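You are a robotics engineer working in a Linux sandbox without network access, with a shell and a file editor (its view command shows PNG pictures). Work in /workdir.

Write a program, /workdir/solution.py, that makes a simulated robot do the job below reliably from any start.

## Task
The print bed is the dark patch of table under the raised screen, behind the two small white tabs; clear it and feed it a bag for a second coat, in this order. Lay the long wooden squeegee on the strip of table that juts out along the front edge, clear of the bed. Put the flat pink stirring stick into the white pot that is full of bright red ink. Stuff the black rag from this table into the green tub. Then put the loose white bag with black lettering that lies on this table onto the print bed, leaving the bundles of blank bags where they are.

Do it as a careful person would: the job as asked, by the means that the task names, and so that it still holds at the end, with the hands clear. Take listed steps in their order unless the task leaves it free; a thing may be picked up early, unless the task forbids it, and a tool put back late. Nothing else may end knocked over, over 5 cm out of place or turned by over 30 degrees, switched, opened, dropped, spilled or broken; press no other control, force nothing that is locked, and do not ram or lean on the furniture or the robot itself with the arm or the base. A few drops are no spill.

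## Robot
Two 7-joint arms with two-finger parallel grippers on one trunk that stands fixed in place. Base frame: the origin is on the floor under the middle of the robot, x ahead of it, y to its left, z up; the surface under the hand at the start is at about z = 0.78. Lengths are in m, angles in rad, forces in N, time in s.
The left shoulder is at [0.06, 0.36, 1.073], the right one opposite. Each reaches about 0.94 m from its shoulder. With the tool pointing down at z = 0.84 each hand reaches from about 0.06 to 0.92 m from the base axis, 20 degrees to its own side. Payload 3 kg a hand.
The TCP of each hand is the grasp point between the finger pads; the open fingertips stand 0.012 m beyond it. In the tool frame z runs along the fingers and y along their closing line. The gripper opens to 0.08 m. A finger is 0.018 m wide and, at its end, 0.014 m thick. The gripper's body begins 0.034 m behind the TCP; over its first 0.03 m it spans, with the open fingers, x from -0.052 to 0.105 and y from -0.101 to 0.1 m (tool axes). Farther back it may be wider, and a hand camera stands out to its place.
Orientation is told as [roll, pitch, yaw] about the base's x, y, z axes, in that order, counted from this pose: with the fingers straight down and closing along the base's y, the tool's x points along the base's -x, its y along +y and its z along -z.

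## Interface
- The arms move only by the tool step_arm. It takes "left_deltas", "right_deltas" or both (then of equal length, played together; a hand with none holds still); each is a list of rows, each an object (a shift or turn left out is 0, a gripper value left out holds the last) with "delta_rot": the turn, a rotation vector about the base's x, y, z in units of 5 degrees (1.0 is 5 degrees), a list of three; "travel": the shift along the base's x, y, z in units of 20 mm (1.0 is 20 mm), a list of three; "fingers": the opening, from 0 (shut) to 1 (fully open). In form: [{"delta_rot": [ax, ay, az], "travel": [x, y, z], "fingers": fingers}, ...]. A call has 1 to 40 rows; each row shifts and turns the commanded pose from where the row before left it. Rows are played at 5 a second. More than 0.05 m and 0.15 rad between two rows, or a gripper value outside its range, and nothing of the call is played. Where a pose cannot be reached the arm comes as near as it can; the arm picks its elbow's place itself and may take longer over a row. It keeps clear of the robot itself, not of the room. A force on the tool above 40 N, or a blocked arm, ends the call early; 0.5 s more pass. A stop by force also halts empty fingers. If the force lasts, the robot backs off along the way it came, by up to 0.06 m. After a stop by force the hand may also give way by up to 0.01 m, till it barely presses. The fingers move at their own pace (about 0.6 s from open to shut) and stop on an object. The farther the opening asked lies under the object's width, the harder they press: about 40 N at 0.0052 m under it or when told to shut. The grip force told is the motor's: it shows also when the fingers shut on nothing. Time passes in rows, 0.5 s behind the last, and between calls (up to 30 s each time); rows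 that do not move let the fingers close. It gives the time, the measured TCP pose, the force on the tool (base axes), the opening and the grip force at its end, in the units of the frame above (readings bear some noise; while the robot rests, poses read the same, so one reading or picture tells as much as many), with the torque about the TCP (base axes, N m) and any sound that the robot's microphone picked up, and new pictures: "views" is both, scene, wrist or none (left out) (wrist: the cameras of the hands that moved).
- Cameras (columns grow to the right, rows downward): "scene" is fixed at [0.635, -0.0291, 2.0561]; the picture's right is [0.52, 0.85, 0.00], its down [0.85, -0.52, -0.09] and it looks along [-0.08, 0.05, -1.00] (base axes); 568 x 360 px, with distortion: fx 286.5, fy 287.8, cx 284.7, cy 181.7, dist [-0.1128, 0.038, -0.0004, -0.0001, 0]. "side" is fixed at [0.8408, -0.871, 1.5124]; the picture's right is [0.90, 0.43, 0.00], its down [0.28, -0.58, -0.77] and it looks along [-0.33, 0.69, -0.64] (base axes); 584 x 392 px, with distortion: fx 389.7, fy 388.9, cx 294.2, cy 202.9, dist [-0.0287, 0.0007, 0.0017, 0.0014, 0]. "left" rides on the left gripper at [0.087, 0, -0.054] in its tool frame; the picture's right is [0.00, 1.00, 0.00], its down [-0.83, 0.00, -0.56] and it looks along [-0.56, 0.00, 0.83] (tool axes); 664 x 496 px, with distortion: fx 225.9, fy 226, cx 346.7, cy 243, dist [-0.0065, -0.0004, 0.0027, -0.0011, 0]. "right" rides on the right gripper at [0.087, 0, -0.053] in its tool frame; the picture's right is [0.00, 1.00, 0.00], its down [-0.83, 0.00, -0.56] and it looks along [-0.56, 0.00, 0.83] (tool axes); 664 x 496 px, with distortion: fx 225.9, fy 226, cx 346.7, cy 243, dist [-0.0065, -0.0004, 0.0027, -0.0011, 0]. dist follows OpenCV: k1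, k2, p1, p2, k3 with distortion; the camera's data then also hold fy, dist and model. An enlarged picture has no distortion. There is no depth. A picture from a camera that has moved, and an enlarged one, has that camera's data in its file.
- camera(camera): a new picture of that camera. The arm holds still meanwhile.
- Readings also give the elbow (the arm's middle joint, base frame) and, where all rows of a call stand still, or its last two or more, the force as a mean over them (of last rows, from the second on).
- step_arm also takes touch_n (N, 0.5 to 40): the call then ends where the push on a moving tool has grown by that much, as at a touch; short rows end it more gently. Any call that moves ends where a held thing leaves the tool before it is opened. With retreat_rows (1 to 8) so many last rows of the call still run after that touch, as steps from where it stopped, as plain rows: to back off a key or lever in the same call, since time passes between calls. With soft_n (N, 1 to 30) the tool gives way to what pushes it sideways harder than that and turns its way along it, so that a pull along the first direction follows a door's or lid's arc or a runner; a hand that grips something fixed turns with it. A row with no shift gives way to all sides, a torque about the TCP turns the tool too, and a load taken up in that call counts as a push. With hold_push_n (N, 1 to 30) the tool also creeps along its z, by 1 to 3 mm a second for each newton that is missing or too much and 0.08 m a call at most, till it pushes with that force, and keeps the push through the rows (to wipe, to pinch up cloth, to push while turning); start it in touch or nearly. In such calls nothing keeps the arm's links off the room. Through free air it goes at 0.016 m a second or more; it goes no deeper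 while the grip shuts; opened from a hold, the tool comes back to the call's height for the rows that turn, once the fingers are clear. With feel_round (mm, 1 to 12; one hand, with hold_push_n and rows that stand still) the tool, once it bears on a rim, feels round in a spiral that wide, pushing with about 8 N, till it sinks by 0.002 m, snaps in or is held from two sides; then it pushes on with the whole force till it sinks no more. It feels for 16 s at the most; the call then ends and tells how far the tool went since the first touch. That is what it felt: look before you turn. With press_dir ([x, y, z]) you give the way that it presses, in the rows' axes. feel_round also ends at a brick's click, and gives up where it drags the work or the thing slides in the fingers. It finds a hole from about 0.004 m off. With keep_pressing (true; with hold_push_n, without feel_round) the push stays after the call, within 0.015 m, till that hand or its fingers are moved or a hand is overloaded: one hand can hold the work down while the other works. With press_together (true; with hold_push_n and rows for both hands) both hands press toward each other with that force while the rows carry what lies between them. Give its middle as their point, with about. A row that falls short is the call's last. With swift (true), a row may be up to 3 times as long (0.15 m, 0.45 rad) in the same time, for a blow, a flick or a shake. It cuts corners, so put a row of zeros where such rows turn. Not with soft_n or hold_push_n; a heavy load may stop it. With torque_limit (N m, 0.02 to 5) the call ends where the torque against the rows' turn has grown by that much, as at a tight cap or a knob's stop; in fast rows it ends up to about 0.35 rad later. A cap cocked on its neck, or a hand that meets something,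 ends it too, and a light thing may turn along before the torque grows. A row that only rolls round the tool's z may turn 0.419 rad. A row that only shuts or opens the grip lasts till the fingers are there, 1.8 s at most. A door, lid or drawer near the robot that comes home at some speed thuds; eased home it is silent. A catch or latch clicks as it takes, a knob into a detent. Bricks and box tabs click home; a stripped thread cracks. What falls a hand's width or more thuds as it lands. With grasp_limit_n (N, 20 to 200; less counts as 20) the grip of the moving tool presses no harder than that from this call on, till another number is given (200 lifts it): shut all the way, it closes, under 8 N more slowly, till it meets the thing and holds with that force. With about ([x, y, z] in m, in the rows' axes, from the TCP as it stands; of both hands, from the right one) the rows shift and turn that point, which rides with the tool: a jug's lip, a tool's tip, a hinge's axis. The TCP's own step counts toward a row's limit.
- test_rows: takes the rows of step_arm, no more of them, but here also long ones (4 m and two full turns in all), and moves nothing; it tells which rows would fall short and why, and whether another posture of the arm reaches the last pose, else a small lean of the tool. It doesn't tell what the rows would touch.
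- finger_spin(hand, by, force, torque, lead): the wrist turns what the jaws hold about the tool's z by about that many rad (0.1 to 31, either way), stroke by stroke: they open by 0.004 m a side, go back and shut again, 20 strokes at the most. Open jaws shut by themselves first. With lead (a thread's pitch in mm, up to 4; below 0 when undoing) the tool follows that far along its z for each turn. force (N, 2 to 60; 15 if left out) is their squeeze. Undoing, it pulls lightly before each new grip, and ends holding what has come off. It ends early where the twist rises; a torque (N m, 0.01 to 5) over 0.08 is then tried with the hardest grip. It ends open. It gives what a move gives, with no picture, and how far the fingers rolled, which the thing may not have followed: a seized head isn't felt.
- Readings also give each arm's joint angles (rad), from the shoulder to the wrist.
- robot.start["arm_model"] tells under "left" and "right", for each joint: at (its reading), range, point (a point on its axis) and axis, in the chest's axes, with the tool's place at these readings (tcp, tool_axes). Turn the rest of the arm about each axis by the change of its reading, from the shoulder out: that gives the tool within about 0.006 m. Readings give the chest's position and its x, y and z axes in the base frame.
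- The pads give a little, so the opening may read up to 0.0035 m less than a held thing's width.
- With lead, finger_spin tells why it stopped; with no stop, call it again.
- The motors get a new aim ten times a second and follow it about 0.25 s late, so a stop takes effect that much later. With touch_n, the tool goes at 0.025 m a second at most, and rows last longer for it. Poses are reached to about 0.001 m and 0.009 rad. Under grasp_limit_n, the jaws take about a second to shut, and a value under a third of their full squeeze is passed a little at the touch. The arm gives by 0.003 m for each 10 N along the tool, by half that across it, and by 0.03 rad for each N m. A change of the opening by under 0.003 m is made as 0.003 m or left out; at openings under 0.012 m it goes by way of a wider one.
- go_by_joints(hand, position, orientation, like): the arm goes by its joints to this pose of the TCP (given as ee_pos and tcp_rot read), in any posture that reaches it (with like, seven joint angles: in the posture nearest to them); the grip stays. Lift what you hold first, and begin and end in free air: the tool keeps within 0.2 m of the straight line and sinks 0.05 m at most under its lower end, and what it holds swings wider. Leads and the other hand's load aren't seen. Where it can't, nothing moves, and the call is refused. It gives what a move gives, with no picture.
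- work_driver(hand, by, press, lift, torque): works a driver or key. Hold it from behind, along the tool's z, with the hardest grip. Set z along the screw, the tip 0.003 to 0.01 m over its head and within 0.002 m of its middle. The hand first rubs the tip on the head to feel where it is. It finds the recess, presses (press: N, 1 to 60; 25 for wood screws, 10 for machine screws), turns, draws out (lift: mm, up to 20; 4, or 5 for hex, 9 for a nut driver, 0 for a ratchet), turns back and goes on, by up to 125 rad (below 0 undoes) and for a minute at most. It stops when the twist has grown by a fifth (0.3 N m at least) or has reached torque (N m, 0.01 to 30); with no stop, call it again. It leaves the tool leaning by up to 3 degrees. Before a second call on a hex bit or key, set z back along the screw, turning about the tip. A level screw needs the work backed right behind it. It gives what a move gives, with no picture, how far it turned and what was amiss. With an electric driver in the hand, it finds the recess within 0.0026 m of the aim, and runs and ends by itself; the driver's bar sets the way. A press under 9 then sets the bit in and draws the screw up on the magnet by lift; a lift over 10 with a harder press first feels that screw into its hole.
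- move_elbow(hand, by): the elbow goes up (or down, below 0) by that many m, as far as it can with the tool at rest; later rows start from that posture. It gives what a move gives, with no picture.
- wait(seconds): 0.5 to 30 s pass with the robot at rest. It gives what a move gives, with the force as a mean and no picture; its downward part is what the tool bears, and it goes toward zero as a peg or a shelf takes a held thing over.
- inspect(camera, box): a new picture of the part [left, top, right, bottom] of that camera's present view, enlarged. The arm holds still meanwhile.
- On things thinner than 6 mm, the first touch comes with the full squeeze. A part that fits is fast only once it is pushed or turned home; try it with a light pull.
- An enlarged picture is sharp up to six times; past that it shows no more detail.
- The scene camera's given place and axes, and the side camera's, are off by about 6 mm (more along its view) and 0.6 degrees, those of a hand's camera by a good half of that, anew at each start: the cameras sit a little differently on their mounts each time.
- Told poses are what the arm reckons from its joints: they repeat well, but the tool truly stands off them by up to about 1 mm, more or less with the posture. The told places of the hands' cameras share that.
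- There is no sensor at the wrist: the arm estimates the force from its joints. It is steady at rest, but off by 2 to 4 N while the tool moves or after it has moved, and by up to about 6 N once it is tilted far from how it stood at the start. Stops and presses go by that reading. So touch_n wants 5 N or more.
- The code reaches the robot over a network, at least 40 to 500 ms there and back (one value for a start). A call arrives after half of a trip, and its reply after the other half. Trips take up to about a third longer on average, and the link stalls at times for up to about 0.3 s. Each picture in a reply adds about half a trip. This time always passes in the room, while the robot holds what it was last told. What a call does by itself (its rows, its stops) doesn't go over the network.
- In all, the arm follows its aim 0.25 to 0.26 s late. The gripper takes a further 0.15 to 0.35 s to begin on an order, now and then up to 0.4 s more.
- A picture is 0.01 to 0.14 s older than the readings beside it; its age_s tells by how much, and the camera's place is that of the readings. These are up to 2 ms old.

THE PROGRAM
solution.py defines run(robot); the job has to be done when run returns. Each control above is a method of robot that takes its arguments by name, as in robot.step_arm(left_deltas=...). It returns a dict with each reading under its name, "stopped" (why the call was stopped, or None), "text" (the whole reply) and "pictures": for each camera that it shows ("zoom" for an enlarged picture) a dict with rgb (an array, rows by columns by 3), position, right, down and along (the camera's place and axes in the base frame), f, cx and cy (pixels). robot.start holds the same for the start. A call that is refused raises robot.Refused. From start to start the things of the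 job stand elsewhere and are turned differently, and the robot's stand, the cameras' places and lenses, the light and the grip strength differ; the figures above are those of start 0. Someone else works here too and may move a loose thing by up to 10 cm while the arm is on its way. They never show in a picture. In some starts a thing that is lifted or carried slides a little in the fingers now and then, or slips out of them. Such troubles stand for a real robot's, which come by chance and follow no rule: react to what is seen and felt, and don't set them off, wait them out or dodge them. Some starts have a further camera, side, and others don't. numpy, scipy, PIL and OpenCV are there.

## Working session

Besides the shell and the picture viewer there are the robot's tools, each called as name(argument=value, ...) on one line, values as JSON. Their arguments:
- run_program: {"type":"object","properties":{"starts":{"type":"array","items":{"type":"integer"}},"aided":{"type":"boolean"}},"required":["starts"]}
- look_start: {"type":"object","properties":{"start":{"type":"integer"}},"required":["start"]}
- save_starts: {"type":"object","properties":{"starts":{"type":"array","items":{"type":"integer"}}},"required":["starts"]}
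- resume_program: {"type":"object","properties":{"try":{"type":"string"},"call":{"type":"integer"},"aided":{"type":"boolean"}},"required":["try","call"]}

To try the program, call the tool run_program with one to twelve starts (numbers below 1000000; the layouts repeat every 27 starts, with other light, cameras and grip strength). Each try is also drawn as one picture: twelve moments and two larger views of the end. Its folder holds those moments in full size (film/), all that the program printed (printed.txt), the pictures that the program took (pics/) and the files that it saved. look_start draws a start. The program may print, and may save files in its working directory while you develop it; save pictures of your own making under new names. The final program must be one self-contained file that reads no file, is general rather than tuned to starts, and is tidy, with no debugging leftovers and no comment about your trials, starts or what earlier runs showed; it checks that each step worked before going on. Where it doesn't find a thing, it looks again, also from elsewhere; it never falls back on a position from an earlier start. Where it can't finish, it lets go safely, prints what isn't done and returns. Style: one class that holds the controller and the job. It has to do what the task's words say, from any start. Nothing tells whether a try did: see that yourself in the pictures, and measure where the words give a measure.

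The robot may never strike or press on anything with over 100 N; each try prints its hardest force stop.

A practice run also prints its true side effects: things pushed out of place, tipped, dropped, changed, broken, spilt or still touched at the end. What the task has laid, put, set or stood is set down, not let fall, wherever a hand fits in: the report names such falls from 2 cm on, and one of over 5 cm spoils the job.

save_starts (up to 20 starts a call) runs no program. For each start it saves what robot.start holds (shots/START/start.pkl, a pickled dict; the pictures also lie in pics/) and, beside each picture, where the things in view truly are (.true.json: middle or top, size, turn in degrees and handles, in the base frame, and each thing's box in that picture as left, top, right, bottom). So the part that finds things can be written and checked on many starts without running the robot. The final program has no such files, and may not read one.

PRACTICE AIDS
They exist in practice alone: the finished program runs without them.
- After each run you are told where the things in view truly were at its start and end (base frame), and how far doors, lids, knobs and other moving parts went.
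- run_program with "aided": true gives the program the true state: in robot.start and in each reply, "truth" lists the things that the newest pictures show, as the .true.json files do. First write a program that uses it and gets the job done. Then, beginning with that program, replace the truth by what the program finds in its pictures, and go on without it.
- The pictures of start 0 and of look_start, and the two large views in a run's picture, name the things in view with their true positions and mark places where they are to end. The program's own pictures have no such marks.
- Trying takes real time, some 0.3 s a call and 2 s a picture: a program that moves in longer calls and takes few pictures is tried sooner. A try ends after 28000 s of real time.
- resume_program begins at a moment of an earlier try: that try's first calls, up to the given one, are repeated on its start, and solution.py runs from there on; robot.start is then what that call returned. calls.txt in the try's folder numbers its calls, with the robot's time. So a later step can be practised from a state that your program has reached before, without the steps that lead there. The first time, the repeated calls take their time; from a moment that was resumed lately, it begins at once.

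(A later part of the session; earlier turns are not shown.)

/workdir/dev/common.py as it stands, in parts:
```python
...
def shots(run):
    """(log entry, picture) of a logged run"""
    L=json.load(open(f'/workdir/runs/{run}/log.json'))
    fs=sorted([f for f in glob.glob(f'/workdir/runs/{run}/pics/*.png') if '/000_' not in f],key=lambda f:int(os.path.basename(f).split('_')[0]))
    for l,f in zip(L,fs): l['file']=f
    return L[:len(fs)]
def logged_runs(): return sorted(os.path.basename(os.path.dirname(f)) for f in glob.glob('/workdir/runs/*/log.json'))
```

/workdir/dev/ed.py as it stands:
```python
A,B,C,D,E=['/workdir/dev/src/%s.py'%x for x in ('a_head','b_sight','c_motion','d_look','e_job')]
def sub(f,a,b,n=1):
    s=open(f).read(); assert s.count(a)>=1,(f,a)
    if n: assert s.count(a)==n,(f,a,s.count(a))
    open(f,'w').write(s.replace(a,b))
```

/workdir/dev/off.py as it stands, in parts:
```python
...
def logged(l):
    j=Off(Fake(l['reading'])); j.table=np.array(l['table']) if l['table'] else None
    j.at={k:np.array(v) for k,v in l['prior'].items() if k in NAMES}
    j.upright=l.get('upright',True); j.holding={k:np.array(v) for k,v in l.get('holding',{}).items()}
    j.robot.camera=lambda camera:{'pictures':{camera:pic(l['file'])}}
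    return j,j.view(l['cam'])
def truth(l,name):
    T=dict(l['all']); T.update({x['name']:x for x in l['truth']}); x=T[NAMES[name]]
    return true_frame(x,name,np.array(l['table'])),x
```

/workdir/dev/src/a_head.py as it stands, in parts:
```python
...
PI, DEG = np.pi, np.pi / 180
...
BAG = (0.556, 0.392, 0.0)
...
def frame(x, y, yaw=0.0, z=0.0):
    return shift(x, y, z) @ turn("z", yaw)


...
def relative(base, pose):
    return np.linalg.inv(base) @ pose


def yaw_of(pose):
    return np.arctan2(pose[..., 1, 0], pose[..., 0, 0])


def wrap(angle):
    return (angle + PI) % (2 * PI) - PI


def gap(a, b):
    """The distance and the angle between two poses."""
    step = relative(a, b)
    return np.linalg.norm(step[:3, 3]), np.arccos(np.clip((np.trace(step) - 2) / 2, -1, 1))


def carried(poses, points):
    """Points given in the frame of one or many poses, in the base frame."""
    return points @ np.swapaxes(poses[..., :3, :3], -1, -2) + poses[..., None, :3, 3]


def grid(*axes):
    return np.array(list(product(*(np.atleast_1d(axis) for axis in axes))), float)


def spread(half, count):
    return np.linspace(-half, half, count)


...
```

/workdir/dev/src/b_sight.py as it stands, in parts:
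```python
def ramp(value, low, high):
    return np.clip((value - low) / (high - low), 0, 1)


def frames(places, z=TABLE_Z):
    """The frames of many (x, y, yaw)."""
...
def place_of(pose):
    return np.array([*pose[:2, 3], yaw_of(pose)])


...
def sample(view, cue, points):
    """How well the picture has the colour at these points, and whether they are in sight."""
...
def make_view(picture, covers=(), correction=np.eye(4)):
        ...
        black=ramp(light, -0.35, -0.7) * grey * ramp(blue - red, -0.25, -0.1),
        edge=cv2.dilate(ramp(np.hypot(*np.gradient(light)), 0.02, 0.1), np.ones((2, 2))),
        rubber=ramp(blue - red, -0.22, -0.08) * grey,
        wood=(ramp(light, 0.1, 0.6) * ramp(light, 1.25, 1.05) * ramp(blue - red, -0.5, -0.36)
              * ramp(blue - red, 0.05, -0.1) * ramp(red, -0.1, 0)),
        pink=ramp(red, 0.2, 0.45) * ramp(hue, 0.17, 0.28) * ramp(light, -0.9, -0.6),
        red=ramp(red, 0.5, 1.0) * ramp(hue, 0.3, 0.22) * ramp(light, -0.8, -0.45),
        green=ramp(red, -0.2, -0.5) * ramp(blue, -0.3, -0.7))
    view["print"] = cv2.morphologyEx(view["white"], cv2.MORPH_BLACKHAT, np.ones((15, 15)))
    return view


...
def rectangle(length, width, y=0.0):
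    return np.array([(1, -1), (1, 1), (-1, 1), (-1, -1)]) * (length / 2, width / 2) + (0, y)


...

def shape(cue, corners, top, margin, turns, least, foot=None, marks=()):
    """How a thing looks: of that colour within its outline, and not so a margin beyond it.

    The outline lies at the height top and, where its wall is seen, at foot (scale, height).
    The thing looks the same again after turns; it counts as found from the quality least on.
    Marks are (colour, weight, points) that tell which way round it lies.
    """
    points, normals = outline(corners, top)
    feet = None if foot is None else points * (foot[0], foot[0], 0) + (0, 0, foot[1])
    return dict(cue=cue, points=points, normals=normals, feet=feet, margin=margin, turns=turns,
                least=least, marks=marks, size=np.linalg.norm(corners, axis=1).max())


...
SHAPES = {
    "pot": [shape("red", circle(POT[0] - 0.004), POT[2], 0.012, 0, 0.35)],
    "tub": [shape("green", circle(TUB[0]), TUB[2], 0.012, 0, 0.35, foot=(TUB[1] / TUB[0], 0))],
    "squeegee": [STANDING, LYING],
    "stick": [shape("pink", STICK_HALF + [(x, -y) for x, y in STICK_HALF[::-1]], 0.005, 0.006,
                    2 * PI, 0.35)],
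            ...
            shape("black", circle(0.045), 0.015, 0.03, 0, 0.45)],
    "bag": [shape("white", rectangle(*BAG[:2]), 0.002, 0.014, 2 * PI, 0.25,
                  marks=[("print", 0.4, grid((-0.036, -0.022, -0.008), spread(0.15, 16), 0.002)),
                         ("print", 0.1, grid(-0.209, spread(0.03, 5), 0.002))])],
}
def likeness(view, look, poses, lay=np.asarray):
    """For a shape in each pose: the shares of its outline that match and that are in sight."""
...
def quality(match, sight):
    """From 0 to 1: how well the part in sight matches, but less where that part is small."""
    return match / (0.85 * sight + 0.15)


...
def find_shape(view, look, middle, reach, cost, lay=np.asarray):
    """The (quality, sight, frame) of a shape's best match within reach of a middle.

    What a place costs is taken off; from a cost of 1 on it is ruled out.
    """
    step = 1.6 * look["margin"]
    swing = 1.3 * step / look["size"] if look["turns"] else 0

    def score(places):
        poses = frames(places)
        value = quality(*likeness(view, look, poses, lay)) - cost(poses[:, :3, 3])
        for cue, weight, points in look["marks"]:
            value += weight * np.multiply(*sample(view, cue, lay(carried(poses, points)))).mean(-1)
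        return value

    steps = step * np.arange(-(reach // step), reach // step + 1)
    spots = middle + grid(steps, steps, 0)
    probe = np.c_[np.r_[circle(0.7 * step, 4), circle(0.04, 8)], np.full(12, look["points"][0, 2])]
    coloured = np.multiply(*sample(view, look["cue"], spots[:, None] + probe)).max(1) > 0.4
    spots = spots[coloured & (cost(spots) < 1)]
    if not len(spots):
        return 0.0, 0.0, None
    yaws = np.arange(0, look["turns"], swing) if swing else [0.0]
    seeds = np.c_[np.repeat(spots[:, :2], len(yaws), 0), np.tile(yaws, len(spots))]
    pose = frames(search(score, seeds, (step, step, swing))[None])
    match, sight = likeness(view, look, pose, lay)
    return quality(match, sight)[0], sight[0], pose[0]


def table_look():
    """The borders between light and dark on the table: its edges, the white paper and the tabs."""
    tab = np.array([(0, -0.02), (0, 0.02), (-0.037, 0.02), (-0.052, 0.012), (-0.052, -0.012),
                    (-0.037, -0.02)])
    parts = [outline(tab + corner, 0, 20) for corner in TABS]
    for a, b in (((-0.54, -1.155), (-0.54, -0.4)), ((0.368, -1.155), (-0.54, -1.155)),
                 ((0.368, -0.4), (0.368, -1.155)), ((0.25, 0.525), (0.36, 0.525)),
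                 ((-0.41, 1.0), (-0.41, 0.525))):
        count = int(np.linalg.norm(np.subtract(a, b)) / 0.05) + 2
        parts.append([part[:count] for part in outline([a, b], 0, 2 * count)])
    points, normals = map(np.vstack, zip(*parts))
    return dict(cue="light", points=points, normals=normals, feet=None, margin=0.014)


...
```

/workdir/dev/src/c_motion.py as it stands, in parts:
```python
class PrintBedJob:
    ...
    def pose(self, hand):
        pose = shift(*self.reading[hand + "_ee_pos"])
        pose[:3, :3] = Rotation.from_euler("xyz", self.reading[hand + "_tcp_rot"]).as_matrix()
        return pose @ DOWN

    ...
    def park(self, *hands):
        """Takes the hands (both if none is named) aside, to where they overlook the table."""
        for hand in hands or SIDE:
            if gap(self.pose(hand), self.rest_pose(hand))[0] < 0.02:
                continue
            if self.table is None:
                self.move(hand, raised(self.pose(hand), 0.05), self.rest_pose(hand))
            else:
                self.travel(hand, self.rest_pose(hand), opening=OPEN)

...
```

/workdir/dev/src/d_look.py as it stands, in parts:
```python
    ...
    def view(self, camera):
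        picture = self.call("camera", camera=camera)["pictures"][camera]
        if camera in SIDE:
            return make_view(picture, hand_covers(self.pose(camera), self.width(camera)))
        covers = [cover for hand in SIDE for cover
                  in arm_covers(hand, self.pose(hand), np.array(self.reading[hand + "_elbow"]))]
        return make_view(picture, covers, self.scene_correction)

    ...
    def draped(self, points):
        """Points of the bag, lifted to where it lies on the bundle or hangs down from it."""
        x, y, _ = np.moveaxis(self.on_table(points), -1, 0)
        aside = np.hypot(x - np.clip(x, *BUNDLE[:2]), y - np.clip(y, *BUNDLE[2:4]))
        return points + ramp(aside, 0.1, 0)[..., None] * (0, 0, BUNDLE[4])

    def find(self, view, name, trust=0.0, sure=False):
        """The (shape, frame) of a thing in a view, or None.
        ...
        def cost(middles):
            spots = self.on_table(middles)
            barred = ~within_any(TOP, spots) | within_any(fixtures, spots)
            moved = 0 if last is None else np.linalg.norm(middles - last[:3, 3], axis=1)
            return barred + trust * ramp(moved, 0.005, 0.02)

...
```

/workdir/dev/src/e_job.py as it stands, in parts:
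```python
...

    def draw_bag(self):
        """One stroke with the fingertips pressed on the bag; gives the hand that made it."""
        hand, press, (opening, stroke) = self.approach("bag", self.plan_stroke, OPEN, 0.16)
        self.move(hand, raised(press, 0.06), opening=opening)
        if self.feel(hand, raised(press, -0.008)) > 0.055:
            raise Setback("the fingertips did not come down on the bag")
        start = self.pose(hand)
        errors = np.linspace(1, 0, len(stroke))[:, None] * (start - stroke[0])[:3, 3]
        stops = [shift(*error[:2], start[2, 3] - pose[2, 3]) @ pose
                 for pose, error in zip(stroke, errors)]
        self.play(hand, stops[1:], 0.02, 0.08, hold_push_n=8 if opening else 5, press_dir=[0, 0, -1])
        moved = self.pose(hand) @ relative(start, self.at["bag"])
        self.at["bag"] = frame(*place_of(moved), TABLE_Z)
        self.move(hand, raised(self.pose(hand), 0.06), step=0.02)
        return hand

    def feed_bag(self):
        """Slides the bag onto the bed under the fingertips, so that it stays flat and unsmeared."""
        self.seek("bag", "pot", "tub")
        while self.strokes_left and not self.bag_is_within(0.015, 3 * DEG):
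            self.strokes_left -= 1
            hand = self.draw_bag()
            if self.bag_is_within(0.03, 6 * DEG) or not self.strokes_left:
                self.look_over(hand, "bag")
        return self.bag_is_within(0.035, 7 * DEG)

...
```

View /workdir/out/m.png

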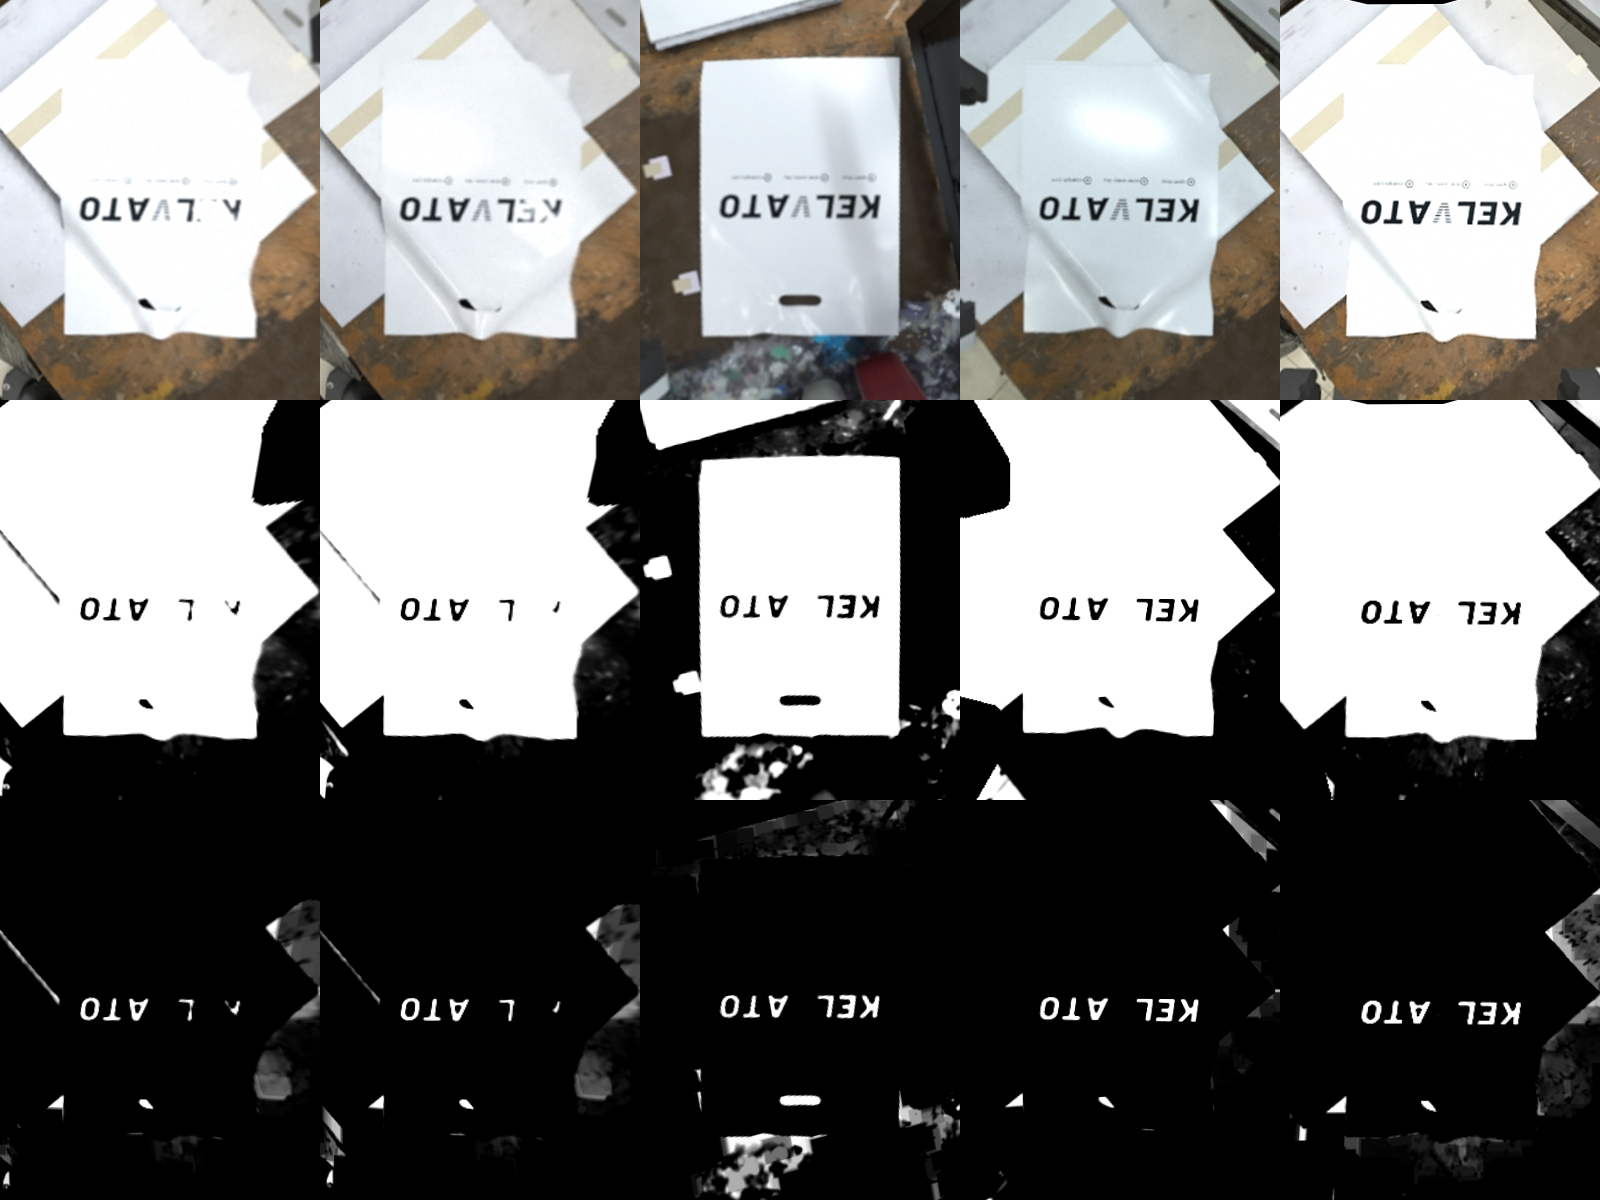

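```bash
cd /workdir && tail -40 solution.py; cat runs/018_start21/printed.txt | tail -30; cat runs/017_start7/printed.txt | cut -c1-200 | tail -50
```

```text
        for hand, load in list(self.holding.items()):
            way = self.route(hand, self.pose(hand), raised(self.last_grasp, 0.06), load, detours=30)
            if way:
                self.play(hand, way[1], 0.03, 0.14)
            self.feel(hand, raised(self.pose(hand), TABLE_Z - self.pose(hand)[2, 3]))
            self.release(hand, OPEN)
        for hand in SIDE:
            pose = self.pose(hand)
            if pose[2, 3] < 1.0:
                back = pose @ shift(z=-0.05)
                self.play(hand, [back, drawn_in(hand, raised(back, 0.08))], 0.02, 0.1)
        self.park()


def run(robot):
    j=PrintBedJob(robot); h='right'
    def show(tag,r=None):
        print(tag,'t',j.reading['t'],'q',j.reading[h+'_joint angles'],'elbow',j.reading[h+'_elbow'],'pos',j.reading[h+'_ee_pos'],j.reading[h+'_tcp_rot'])
        if r: print('   ',[x for x in r['text'].split('\n') if not x.startswith(('left_','right_','chest','t:'))])
    def nominal(pose):
        r,b,z,yaw,_,_=to_polar(h,pose); q=j.reading[h+'_joint angles']
        return [-SIDE[h]*b,q[1]*np.cos(q[2]),0,max(q[3],0.9),0,q[5],-PI/4+SIDE[h]*yaw]
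    def reset(pose=None):
        pose=j.pose(h) if pose is None else pose
        like=[float(x) for x in nominal(pose)]; print('like',np.round(like,2))
        try: r=j.call('go_by_joints',hand=h,position=pose[:3,3].tolist(),orientation=Rotation.from_matrix((pose@DOWN)[:3,:3]).as_euler('xyz').tolist(),like=like); show('joints',r)
        except Setback as e: print(e)
    show('start')
    reset()
    j.play(h,[tool(0.70,-0.28,0.97,-1.7)],0.045,0.14); show('to rag')
    r=j.call('move_elbow',hand=h,by=0.3); show('elbow',r)
    reset()
    j.play(h,[tool(0.30,-0.45,1.05,0)],0.045,0.14); show('near')
    j.play(h,[tool(0.30,-0.05,1.05,0)],0.045,0.14); show('near left')
    r=j.call('move_elbow',hand=h,by=0.3); show('elbow',r)
    reset()
    j.play(h,[j.rest_pose(h)],0.045,0.14); show('rest')
    reset()
    j.play(h,[tool(0.55,0.15,1.0,1.0)],0.045,0.14); show('far left')
    reset()
start t 141.8 q [-0.464, -0.258, 1.154, 2.21, 0.279, 1.686, -3.122] elbow [0.051, -0.2709, 1.387] pos [0.3142, -0.0846, 1.0476] [0.005, -0.632, -2.623]
like [ 0.83 -0.1   0.    2.21  0.    1.69 -2.84]
joints t 144.7 q [0.75, -0.101, 0.0, 2.222, 0.131, 1.639, -2.948] elbow [0.0968, -0.3258, 1.396] pos [0.3141, -0.0846, 1.0474] [0.003, -0.628, -2.618]
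    []
to rag t 153.2 q [0.6, 0.45, -0.538, 1.791, 0.271, 0.976, 1.663] elbow [0.2502, -0.2812, 1.327] pos [0.7002, -0.2806, 0.9697] [-0.002, -0.002, -1.711]
elbow t 154.5 q [0.363, 0.405, -0.265, 1.798, 0.122, 0.956, 1.752] elbow [0.2529, -0.3101, 1.3319] pos [0.7, -0.2806, 0.9697] [-0.002, -0.003, -1.705]
    ['right hand out of reach, approached as far as the arm can: row 1']
like [0.12 0.39 0.   1.8  0.   0.96 1.83]
joints t 155.8 q [0.138, 0.393, -0.017, 1.799, 0.003, 0.951, 1.827] elbow [0.255, -0.3341, 1.334] pos [0.7, -0.2808, 0.97] [0.0, -0.003, -1.705]
    []
near t 159.8 q [-0.068, -1.026, -0.274, 2.916, -0.248, 1.241, -0.134] elbow [-0.1699, -0.3661, 1.3049] pos [0.301, -0.4501, 1.0505] [-0.002, -0.004, 0.002]
near left t 162.9 q [0.45, -0.497, 0.442, 2.58, 0.241, 1.035, 0.719] elbow [-0.0319, -0.3651, 1.386] pos [0.2994, -0.049, 1.0505] [-0.002, 0.004, 0.0]
elbow t 164.1 q [0.698, -0.463, 0.202, 2.587, 0.112, 1.014, 0.822] elbow [-0.0031, -0.3908, 1.392] pos [0.2998, -0.0498, 1.0505] [0.002, 0.005, 0.0]
    ['right hand out of reach, approached as far as the arm can: row 1']
like [ 0.91 -0.45  0.    2.59  0.    1.01  0.91]
joints t 166.1 q [0.871, -0.452, 0.038, 2.588, 0.026, 1.007, 0.892] elbow [0.016, -0.407, 1.393] pos [0.2998, -0.0497, 1.0503] [0.002, 0.005, 0.0]
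    []
rest t 170.2 q [0.356, -1.101, -0.632, 2.25, -0.578, 1.847, -0.593] elbow [-0.1591, -0.493, 1.276] pos [0.2697, -0.6, 1.2408] [0.0, -0.004, 0.452]
like [-0.85 -0.89  0.    2.25  0.    1.85 -1.3 ]
joints t 172.8 q [-0.651, -0.75, -0.131, 2.302, -0.087, 1.583, -1.203] elbow [-0.0701, -0.274, 1.36] pos [0.2701, -0.6005, 1.241] [-0.002, -0.004, 0.452]
    []
far left t 179.1 q [0.379, 0.632, 0.565, 1.443, -0.347, 1.171, -0.003] elbow [0.269, -0.2291, 1.287] pos [0.5495, 0.1506, 1.0] [0.004, 0.002, 0.997]
like [ 0.81  0.53  0.    1.44  0.    1.17 -0.19]
joints t 180.9 q [0.785, 0.559, 0.026, 1.454, -0.012, 1.131, -0.182] elbow [0.226, -0.1902, 1.297] pos [0.5492, 0.1508, 0.9998] [0.003, 0.002, 0.995]
    []
  [140 222s] note#30 right tub   moved 0.000 0 err [-0.0, -0.005]
  [143 232s] feel short 0.0013 z 0.8737 F [1.2, -0.1, 1.4]
  [147 235s] note#31 right tub   moved 0.000 0 err [-0.0, -0.004]
  [147 235s] rag in tub? False ([0.292, -0.247, 0.826], 0.898)
  [149 237s] note#32 right rag   err [-0.008, 0.002]
stuffing the rag into the green tub: no arm can get at the rag where it lies
  [153 244s] note#33 right tub   moved 0.002 0 err [-0.001, -0.006]
  [157 246s] note#34 right tub   moved 0.001 0 err [-0.001, -0.005]
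  [160 257s] feel short 0.0020 z 0.8735 F [0.0, 0.5, 1.3]
  [164 260s] note#35 right tub   moved 0.000 0 err [-0.001, -0.005]
  [168 262s] note#36 right tub   moved 0.000 0 err [-0.001, -0.004]
  [171 271s] feel short 0.0008 z 0.8743 F [0.5, 0.2, 0.3]
  [175 275s] note#37 right tub   moved 0.000 0 err [-0.001, -0.005]
  [175 275s] rag in tub? False ([0.292, -0.247, 0.826], 0.898)
  [177 277s] note#38 right rag   err [-0.003, 0.003]
stuffing the rag into the green tub: no arm can get at the rag where it lies
  [181 283s] note#39 right tub   moved 0.001 0 err [-0.001, -0.005]
  [185 285s] note#40 right tub   moved 0.001 0 err [-0.001, -0.005]
  [188 294s] feel short 0.0013 z 0.8742 F [1.0, 0.0, 1.2]
  [192 298s] note#41 right tub   moved 0.000 0 err [-0.001, -0.005]
  [196 299s] note#42 right tub   moved 0.000 0 err [-0.001, -0.005]
  [199 309s] feel short 0.0009 z 0.8743 F [-1.0, 0.1, -0.2]
  [203 313s] note#43 right tub   moved 0.000 0 err [-0.001, -0.005]
  [203 313s] rag in tub? False ([0.292, -0.247, 0.826], 0.898)
  [205 315s] note#44 right rag   err [0.0, 0.004]
stuffing the rag into the green tub: no arm can get at the rag where it lies
  [209 322s] note#45 right tub   moved 0.001 0 err [-0.001, -0.006]
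  [213 324s] note#46 right tub   moved 0.002 0 err [-0.0, -0.004]
  [216 334s] feel short 0.0018 z 0.8733 F [0.6, -0.3, -0.4]
  [220 338s] note#47 right tub   moved 0.000 0 err [-0.0, -0.004]
  [224 339s] note#48 right tub   moved 0.000 0 err [-0.001, -0.004]
  [227 349s] feel short 0.0007 z 0.8742 F [0.8, -0.4, 0.6]
  [231 352s] note#49 right tub   moved 0.000 0 err [-0.001, -0.005]
  [231 352s] rag in tub? False ([0.292, -0.247, 0.826], 0.898)
  [233 354s] note#50 right rag   err [-0.008, 0.002]
stuffing the rag into the green tub: no arm can get at the rag where it lies
  [237 361s] note#51 right tub   moved 0.000 0 err [-0.001, -0.005]
  [241 363s] note#52 right tub   moved 0.000 0 err [-0.001, -0.005]
  [244 374s] feel short 0.0027 z 0.8771 F [1.1, -1.1, 1.2]
  [248 377s] note#53 right tub   moved 0.000 0 err [-0.001, -0.005]
  [252 378s] note#54 right tub   moved 0.001 0 err [-0.002, -0.005]
  [255 388s] feel short 0.0015 z 0.8735 F [0.9, -0.2, 0.9]
  [259 391s] note#55 right tub   moved 0.001 0 err [-0.001, -0.004]
  [259 391s] rag in tub? False ([0.292, -0.247, 0.826], 0.898)
  [261 394s] note#56 right rag   err [-0.007, 0.003]
stuffing the rag into the green tub: no arm can get at the rag where it lies
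Not done: stuffing the rag into the green tub
Not done: putting the bag onto the print bed
Not done: checking that all has stayed in place
real 574s, cpu 21s, calls 262, pictures 56, t 397
```

```bash
cd /workdir && grep -v "^ *\[2[0-9][0-9]\|^ *\[1[5-9][0-9]" runs/017_start7/printed.txt | cut -c1-160 | sed -n 30,75p; ls runs/017_start7/pics | head -40 | tr '\n' ' '; cd dev; python s1.py tub 3 530 017_start7:23,24,25,26,27,31
```

```text
  [62 117s] take stick 0.0273 0.7959
  [67 123s] note#16 right pot   moved 0.006 0 err [0.001, 0.003]
  [67 123s] stick in hand changed 0.003 0.00 err [-0.001, 0.002, -0.002] (was [0.0, 0.001, -0.004]) tilt 68 vs 68
  [70 134s] feel short 0.0029 z 0.9226 F [1.0, -0.3, 2.1]
  [71 134s] note#17 right pot   moved 0.005 0 err [0.006, 0.005]
  [76 140s] note#18 right pot   moved 0.003 0 err [0.003, 0.006]
  [76 140s] stick in pot? True
Done: putting the stick into the red ink
  [77 140s] plan rag right [0.64, 0.58] -> [0.28, -0.46]  0.3s
  [80 145s] note#19 right rag   moved 0.011 0 err [-0.001, -0.004]
  [82 146s] note#20 right rag   moved 0.004 0 err [-0.001, -0.008]
  [85 152s] feel short 0.0077 z 0.7937 F [0.3, 1.1, 1.0]
  [87 155s] take rag 0.0022 0.794
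  [92 161s] note#21 right tub   moved 0.005 0 err [-0.002, -0.006]
  [94 169s] feel short 0.0009 z 0.8813 F [1.7, 0.3, 1.7]
  [100 176s] note#22 right tub   moved 0.002 0 err [0.001, -0.005]
  [104 177s] note#23 right tub   moved 0.001 0 err [-0.001, -0.005]
  [107 187s] feel short 0.0014 z 0.8736 F [0.2, 0.2, -0.1]
  [111 191s] note#24 right tub   moved 0.001 0 err [0.0, -0.004]
  [115 192s] note#25 right tub   moved 0.001 0 err [-0.001, -0.004]
  [118 202s] feel short 0.0016 z 0.8733 F [0.7, 0.2, 1.8]
  [122 205s] note#26 right tub   moved 0.001 0 err [-0.001, -0.005]
  [122 205s] rag in tub? False ([0.292, -0.247, 0.826], 0.898)
  [125 206s] note#27 right tub   moved 0.000 0 err [-0.001, -0.005]
  [129 208s] note#28 right tub   moved 0.001 0 err [-0.001, -0.004]
  [132 218s] feel short 0.0011 z 0.8739 F [-0.5, 0.7, 1.5]
  [136 221s] note#29 right tub   moved 0.000 0 err [-0.0, -0.004]
  [140 222s] note#30 right tub   moved 0.000 0 err [-0.0, -0.005]
  [143 232s] feel short 0.0013 z 0.8737 F [1.2, -0.1, 1.4]
  [147 235s] note#31 right tub   moved 0.000 0 err [-0.0, -0.004]
  [147 235s] rag in tub? False ([0.292, -0.247, 0.826], 0.898)
  [149 237s] note#32 right rag   err [-0.008, 0.002]
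stuffing the rag into the green tub: no arm can get at the rag where it lies
stuffing the rag into the green tub: no arm can get at the rag where it lies
stuffing the rag into the green tub: no arm can get at the rag where it lies
stuffing the rag into the green tub: no arm can get at the rag where it lies
stuffing the rag into the green tub: no arm can get at the rag where it lies
Not done: stuffing the rag into the green tub
Not done: putting the bag onto the print bed
Not done: checking that all has stayed in place
real 574s, cpu 21s, calls 262, pictures 56, t 397
000_left.json 000_left.png 000_right.json 000_right.png 000_scene.json 000_scene.png 000_side.json 000_side.png 004_scene.json 004_scene.png 005_left.json 005_left.png 006_right.json 006_right.png 009_right.json 009_right.png 016_left.json 016_left.png 018_left.json 018_left.png 026_scene.json 026_scene.png 036_left.json 036_left.png 043_right.json 043_right.png 045_right.json 045_right.png 047_right.json 047_right.png 056_scene.json 056_scene.png 065_right.json 065_right.png 071_right.json 071_right.png 073_right.json 073_right.png 085_right.json 085_right.png 
```

View /workdir/out/m.png

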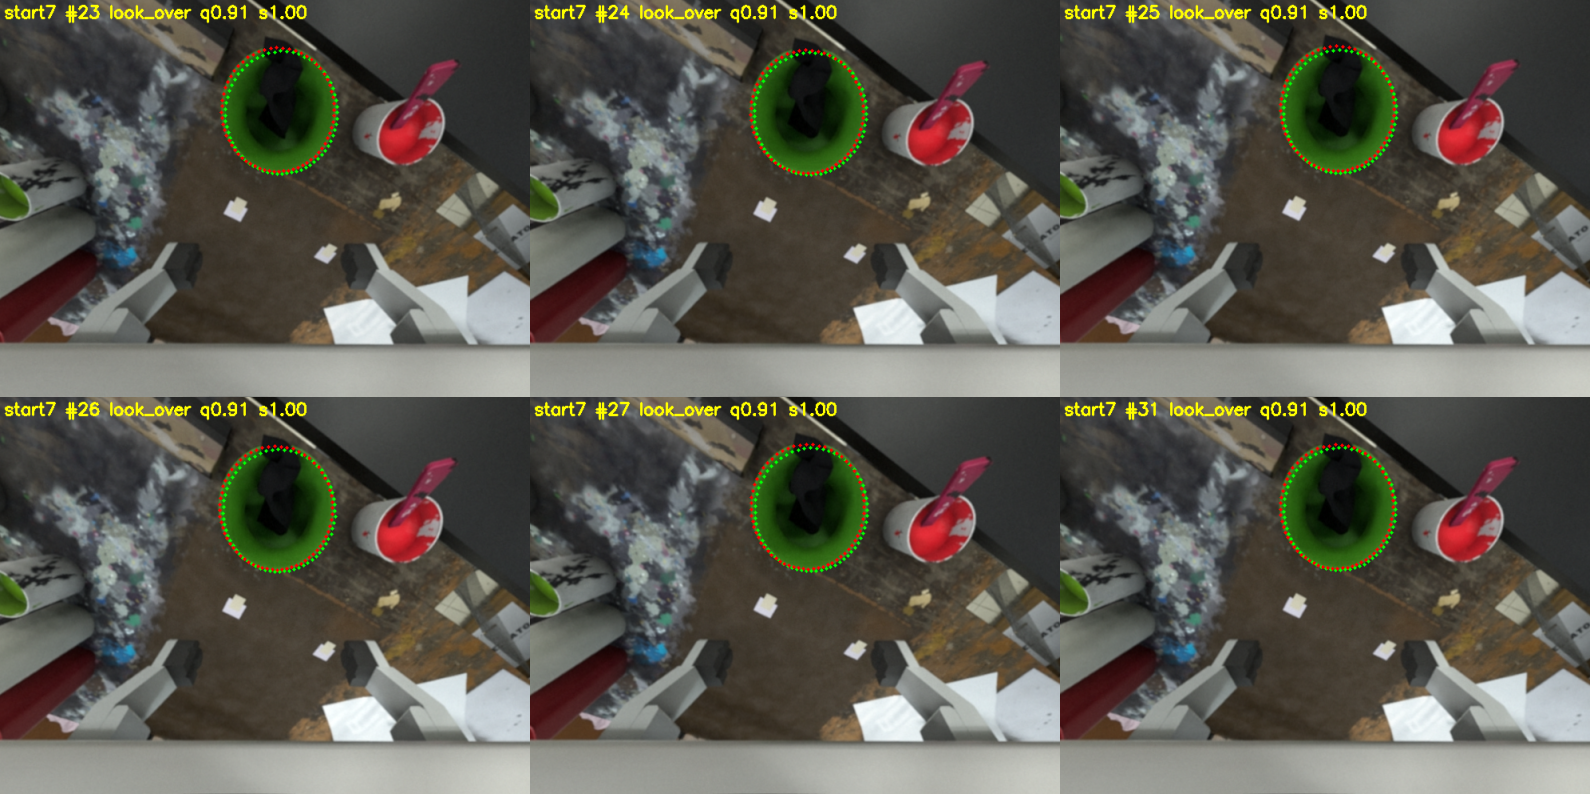

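```bash
cd /workdir/dev && cat > /tmp/e.py <<'EOF'
from ed import *
# ---- bag perception
sub(B,'''    view["print"] = cv2.morphologyEx(view["white"], cv2.MORPH_BLACKHAT, np.ones((15, 15)))
''','''    ground, paper = (cv2.morphologyEx(values, cv2.MORPH_CLOSE, np.ones((15, 15)))
                     for values in (light, view["white"]))
    view.update(print=ramp(ground - light, 0.08, 0.4) * paper, bare=1 - paper)
''')
sub(B,'''def shape(cue, corners, top, margin, turns, least, foot=None, marks=()):''','''def shape(cue, corners, top, margin, turns, least, foot=None, marks=(), signs=()):''')
sub(B,'''    Marks are (colour, weight, points) that tell which way round it lies.
''','''    Marks are (colour, weight, points) that tell which way round it lies; signs are marks
    that add to the quality.
''')
sub(B,'''                least=least, marks=marks, size''','''                least=least, marks=marks, signs=signs, size''')
sub(B,'''    "bag": [shape("white", rectangle(*BAG[:2]), 0.002, 0.014, 2 * PI, 0.25,
                  marks=[("print", 0.4, grid((-0.036, -0.022, -0.008), spread(0.15, 16), 0.002)),
                         ("print", 0.1, grid(-0.209, spread(0.03, 5), 0.002))])],''',
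'''    "bag": [shape("white", rectangle(*BAG[:2]), 0.002, 0.014, 2 * PI, 0.55,
                  marks=[("print", 0.1, grid(-0.209, spread(0.03, 5), 0.002))],
                  signs=[("print", 1.2, grid((-0.038, -0.022, -0.006), spread(0.15, 22), 0.002)),
                         ("print", -1.2, grid((-0.07, 0.08), spread(0.15, 11), 0.002)),
                         ("bare", -1.0, grid((-0.15, -0.02, 0.15), spread(0.14, 4), 0.002))])],''')
sub(B,'''    def score(places):
        poses = frames(places)
        value = quality(*likeness(view, look, poses, lay)) - cost(poses[:, :3, 3])
        for cue, weight, points in look["marks"]:
            value += weight * np.multiply(*sample(view, cue, lay(carried(poses, points)))).mean(-1)
        return value
''','''    def shown(poses, marks):
        return sum(weight * np.multiply(*sample(view, cue, lay(carried(poses, points)))).mean(-1)
                   for cue, weight, points in marks)

    def score(places):
        poses = frames(places)
        return (quality(*likeness(view, look, poses, lay)) - cost(poses[:, :3, 3])
                + shown(poses, [*look["marks"], *look["signs"]]))
''')
sub(B,'''    return quality(match, sight)[0], sight[0], pose[0]''','''    return (quality(match, sight) + shown(pose, look["signs"]))[0], sight[0], pose[0]''')
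sub(B,'''feet=None, margin=0.014)''','''feet=None, margin=0.014)''')
EOF
PYTHONPATH=. python /tmp/e.py && cat > b1.py <<'EOF'
"""bag perception on logged views: prior = truth + noise"""
from off import *
import sys
rng=np.random.default_rng(0)
_fs=find_shape
def find_shape(*a):
    global last; last=_fs(*a); return last
for run in logged_runs():
    if len(sys.argv)>1 and not run.startswith(tuple(sys.argv[1].split(','))): continue
    try: L=shots(run)
    except Exception as e: print(run,e); continue
    for i,l in enumerate(L,1):
        w=l.get('what','')
        if not('draw_bag' in w or 'feed_bag' in w or 'overlook' in w or 'review' in w): continue
        if 'reading' not in l: continue
        try: t,x=truth(l,'bag')
        except KeyError: continue
        j,v=logged(l)
        j.at['bag']=t@frame(*rng.normal(size=2)*.03,rng.normal()*.1)
        if 'overlook' in w: del j.at['bag']
        t0=time.time(); f=j.find(v,'bag'); dt=time.time()-t0
        m,s=likeness(v,SHAPES['bag'][0],t[None],j.draped)
        pts=j.draped(carried(t,SHAPES['bag'][0]['signs'][0][2]))
        pr=np.multiply(*sample(v,'print',pts)).mean(); ps=sample(v,'print',pts)[1].mean()
        pl=place_of(relative(j.table,t))
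        txt='none' if last[2] is None else 'v%.2f err %.3f %.1f'%(last[0],gap(last[2],t)[0],wrap(yaw_of(last[2])-yaw_of(t))/DEG)
        print(run[2:],i,w.split('/')[-3][:9],l['cam'][0],'h%.2f'%(v['eye'][2]-.78),'at %.2f %.2f %.0f'%(pl[0],pl[1],pl[2]/DEG),'q%.2f s%.2f pr%.2f/%.2f'%(quality(m,s)[0],s[0],pr,ps),txt,'' if f else 'REJ','%.1fs'%dt,flush=True)
EOF
python b1.py
```

```text
Traceback (most recent call last):
  File "/workdir/dev/b1.py", line 26, in <module>
    txt='none' if last[2] is None else 'v%.2f err %.3f %.1f'%(last[0],gap(last[2],t)[0],wrap(yaw_of(last[2])-yaw_of(t))/DEG)
                  ^^^^
NameError: name 'last' is not defined. Did you mean: 'list'?
```

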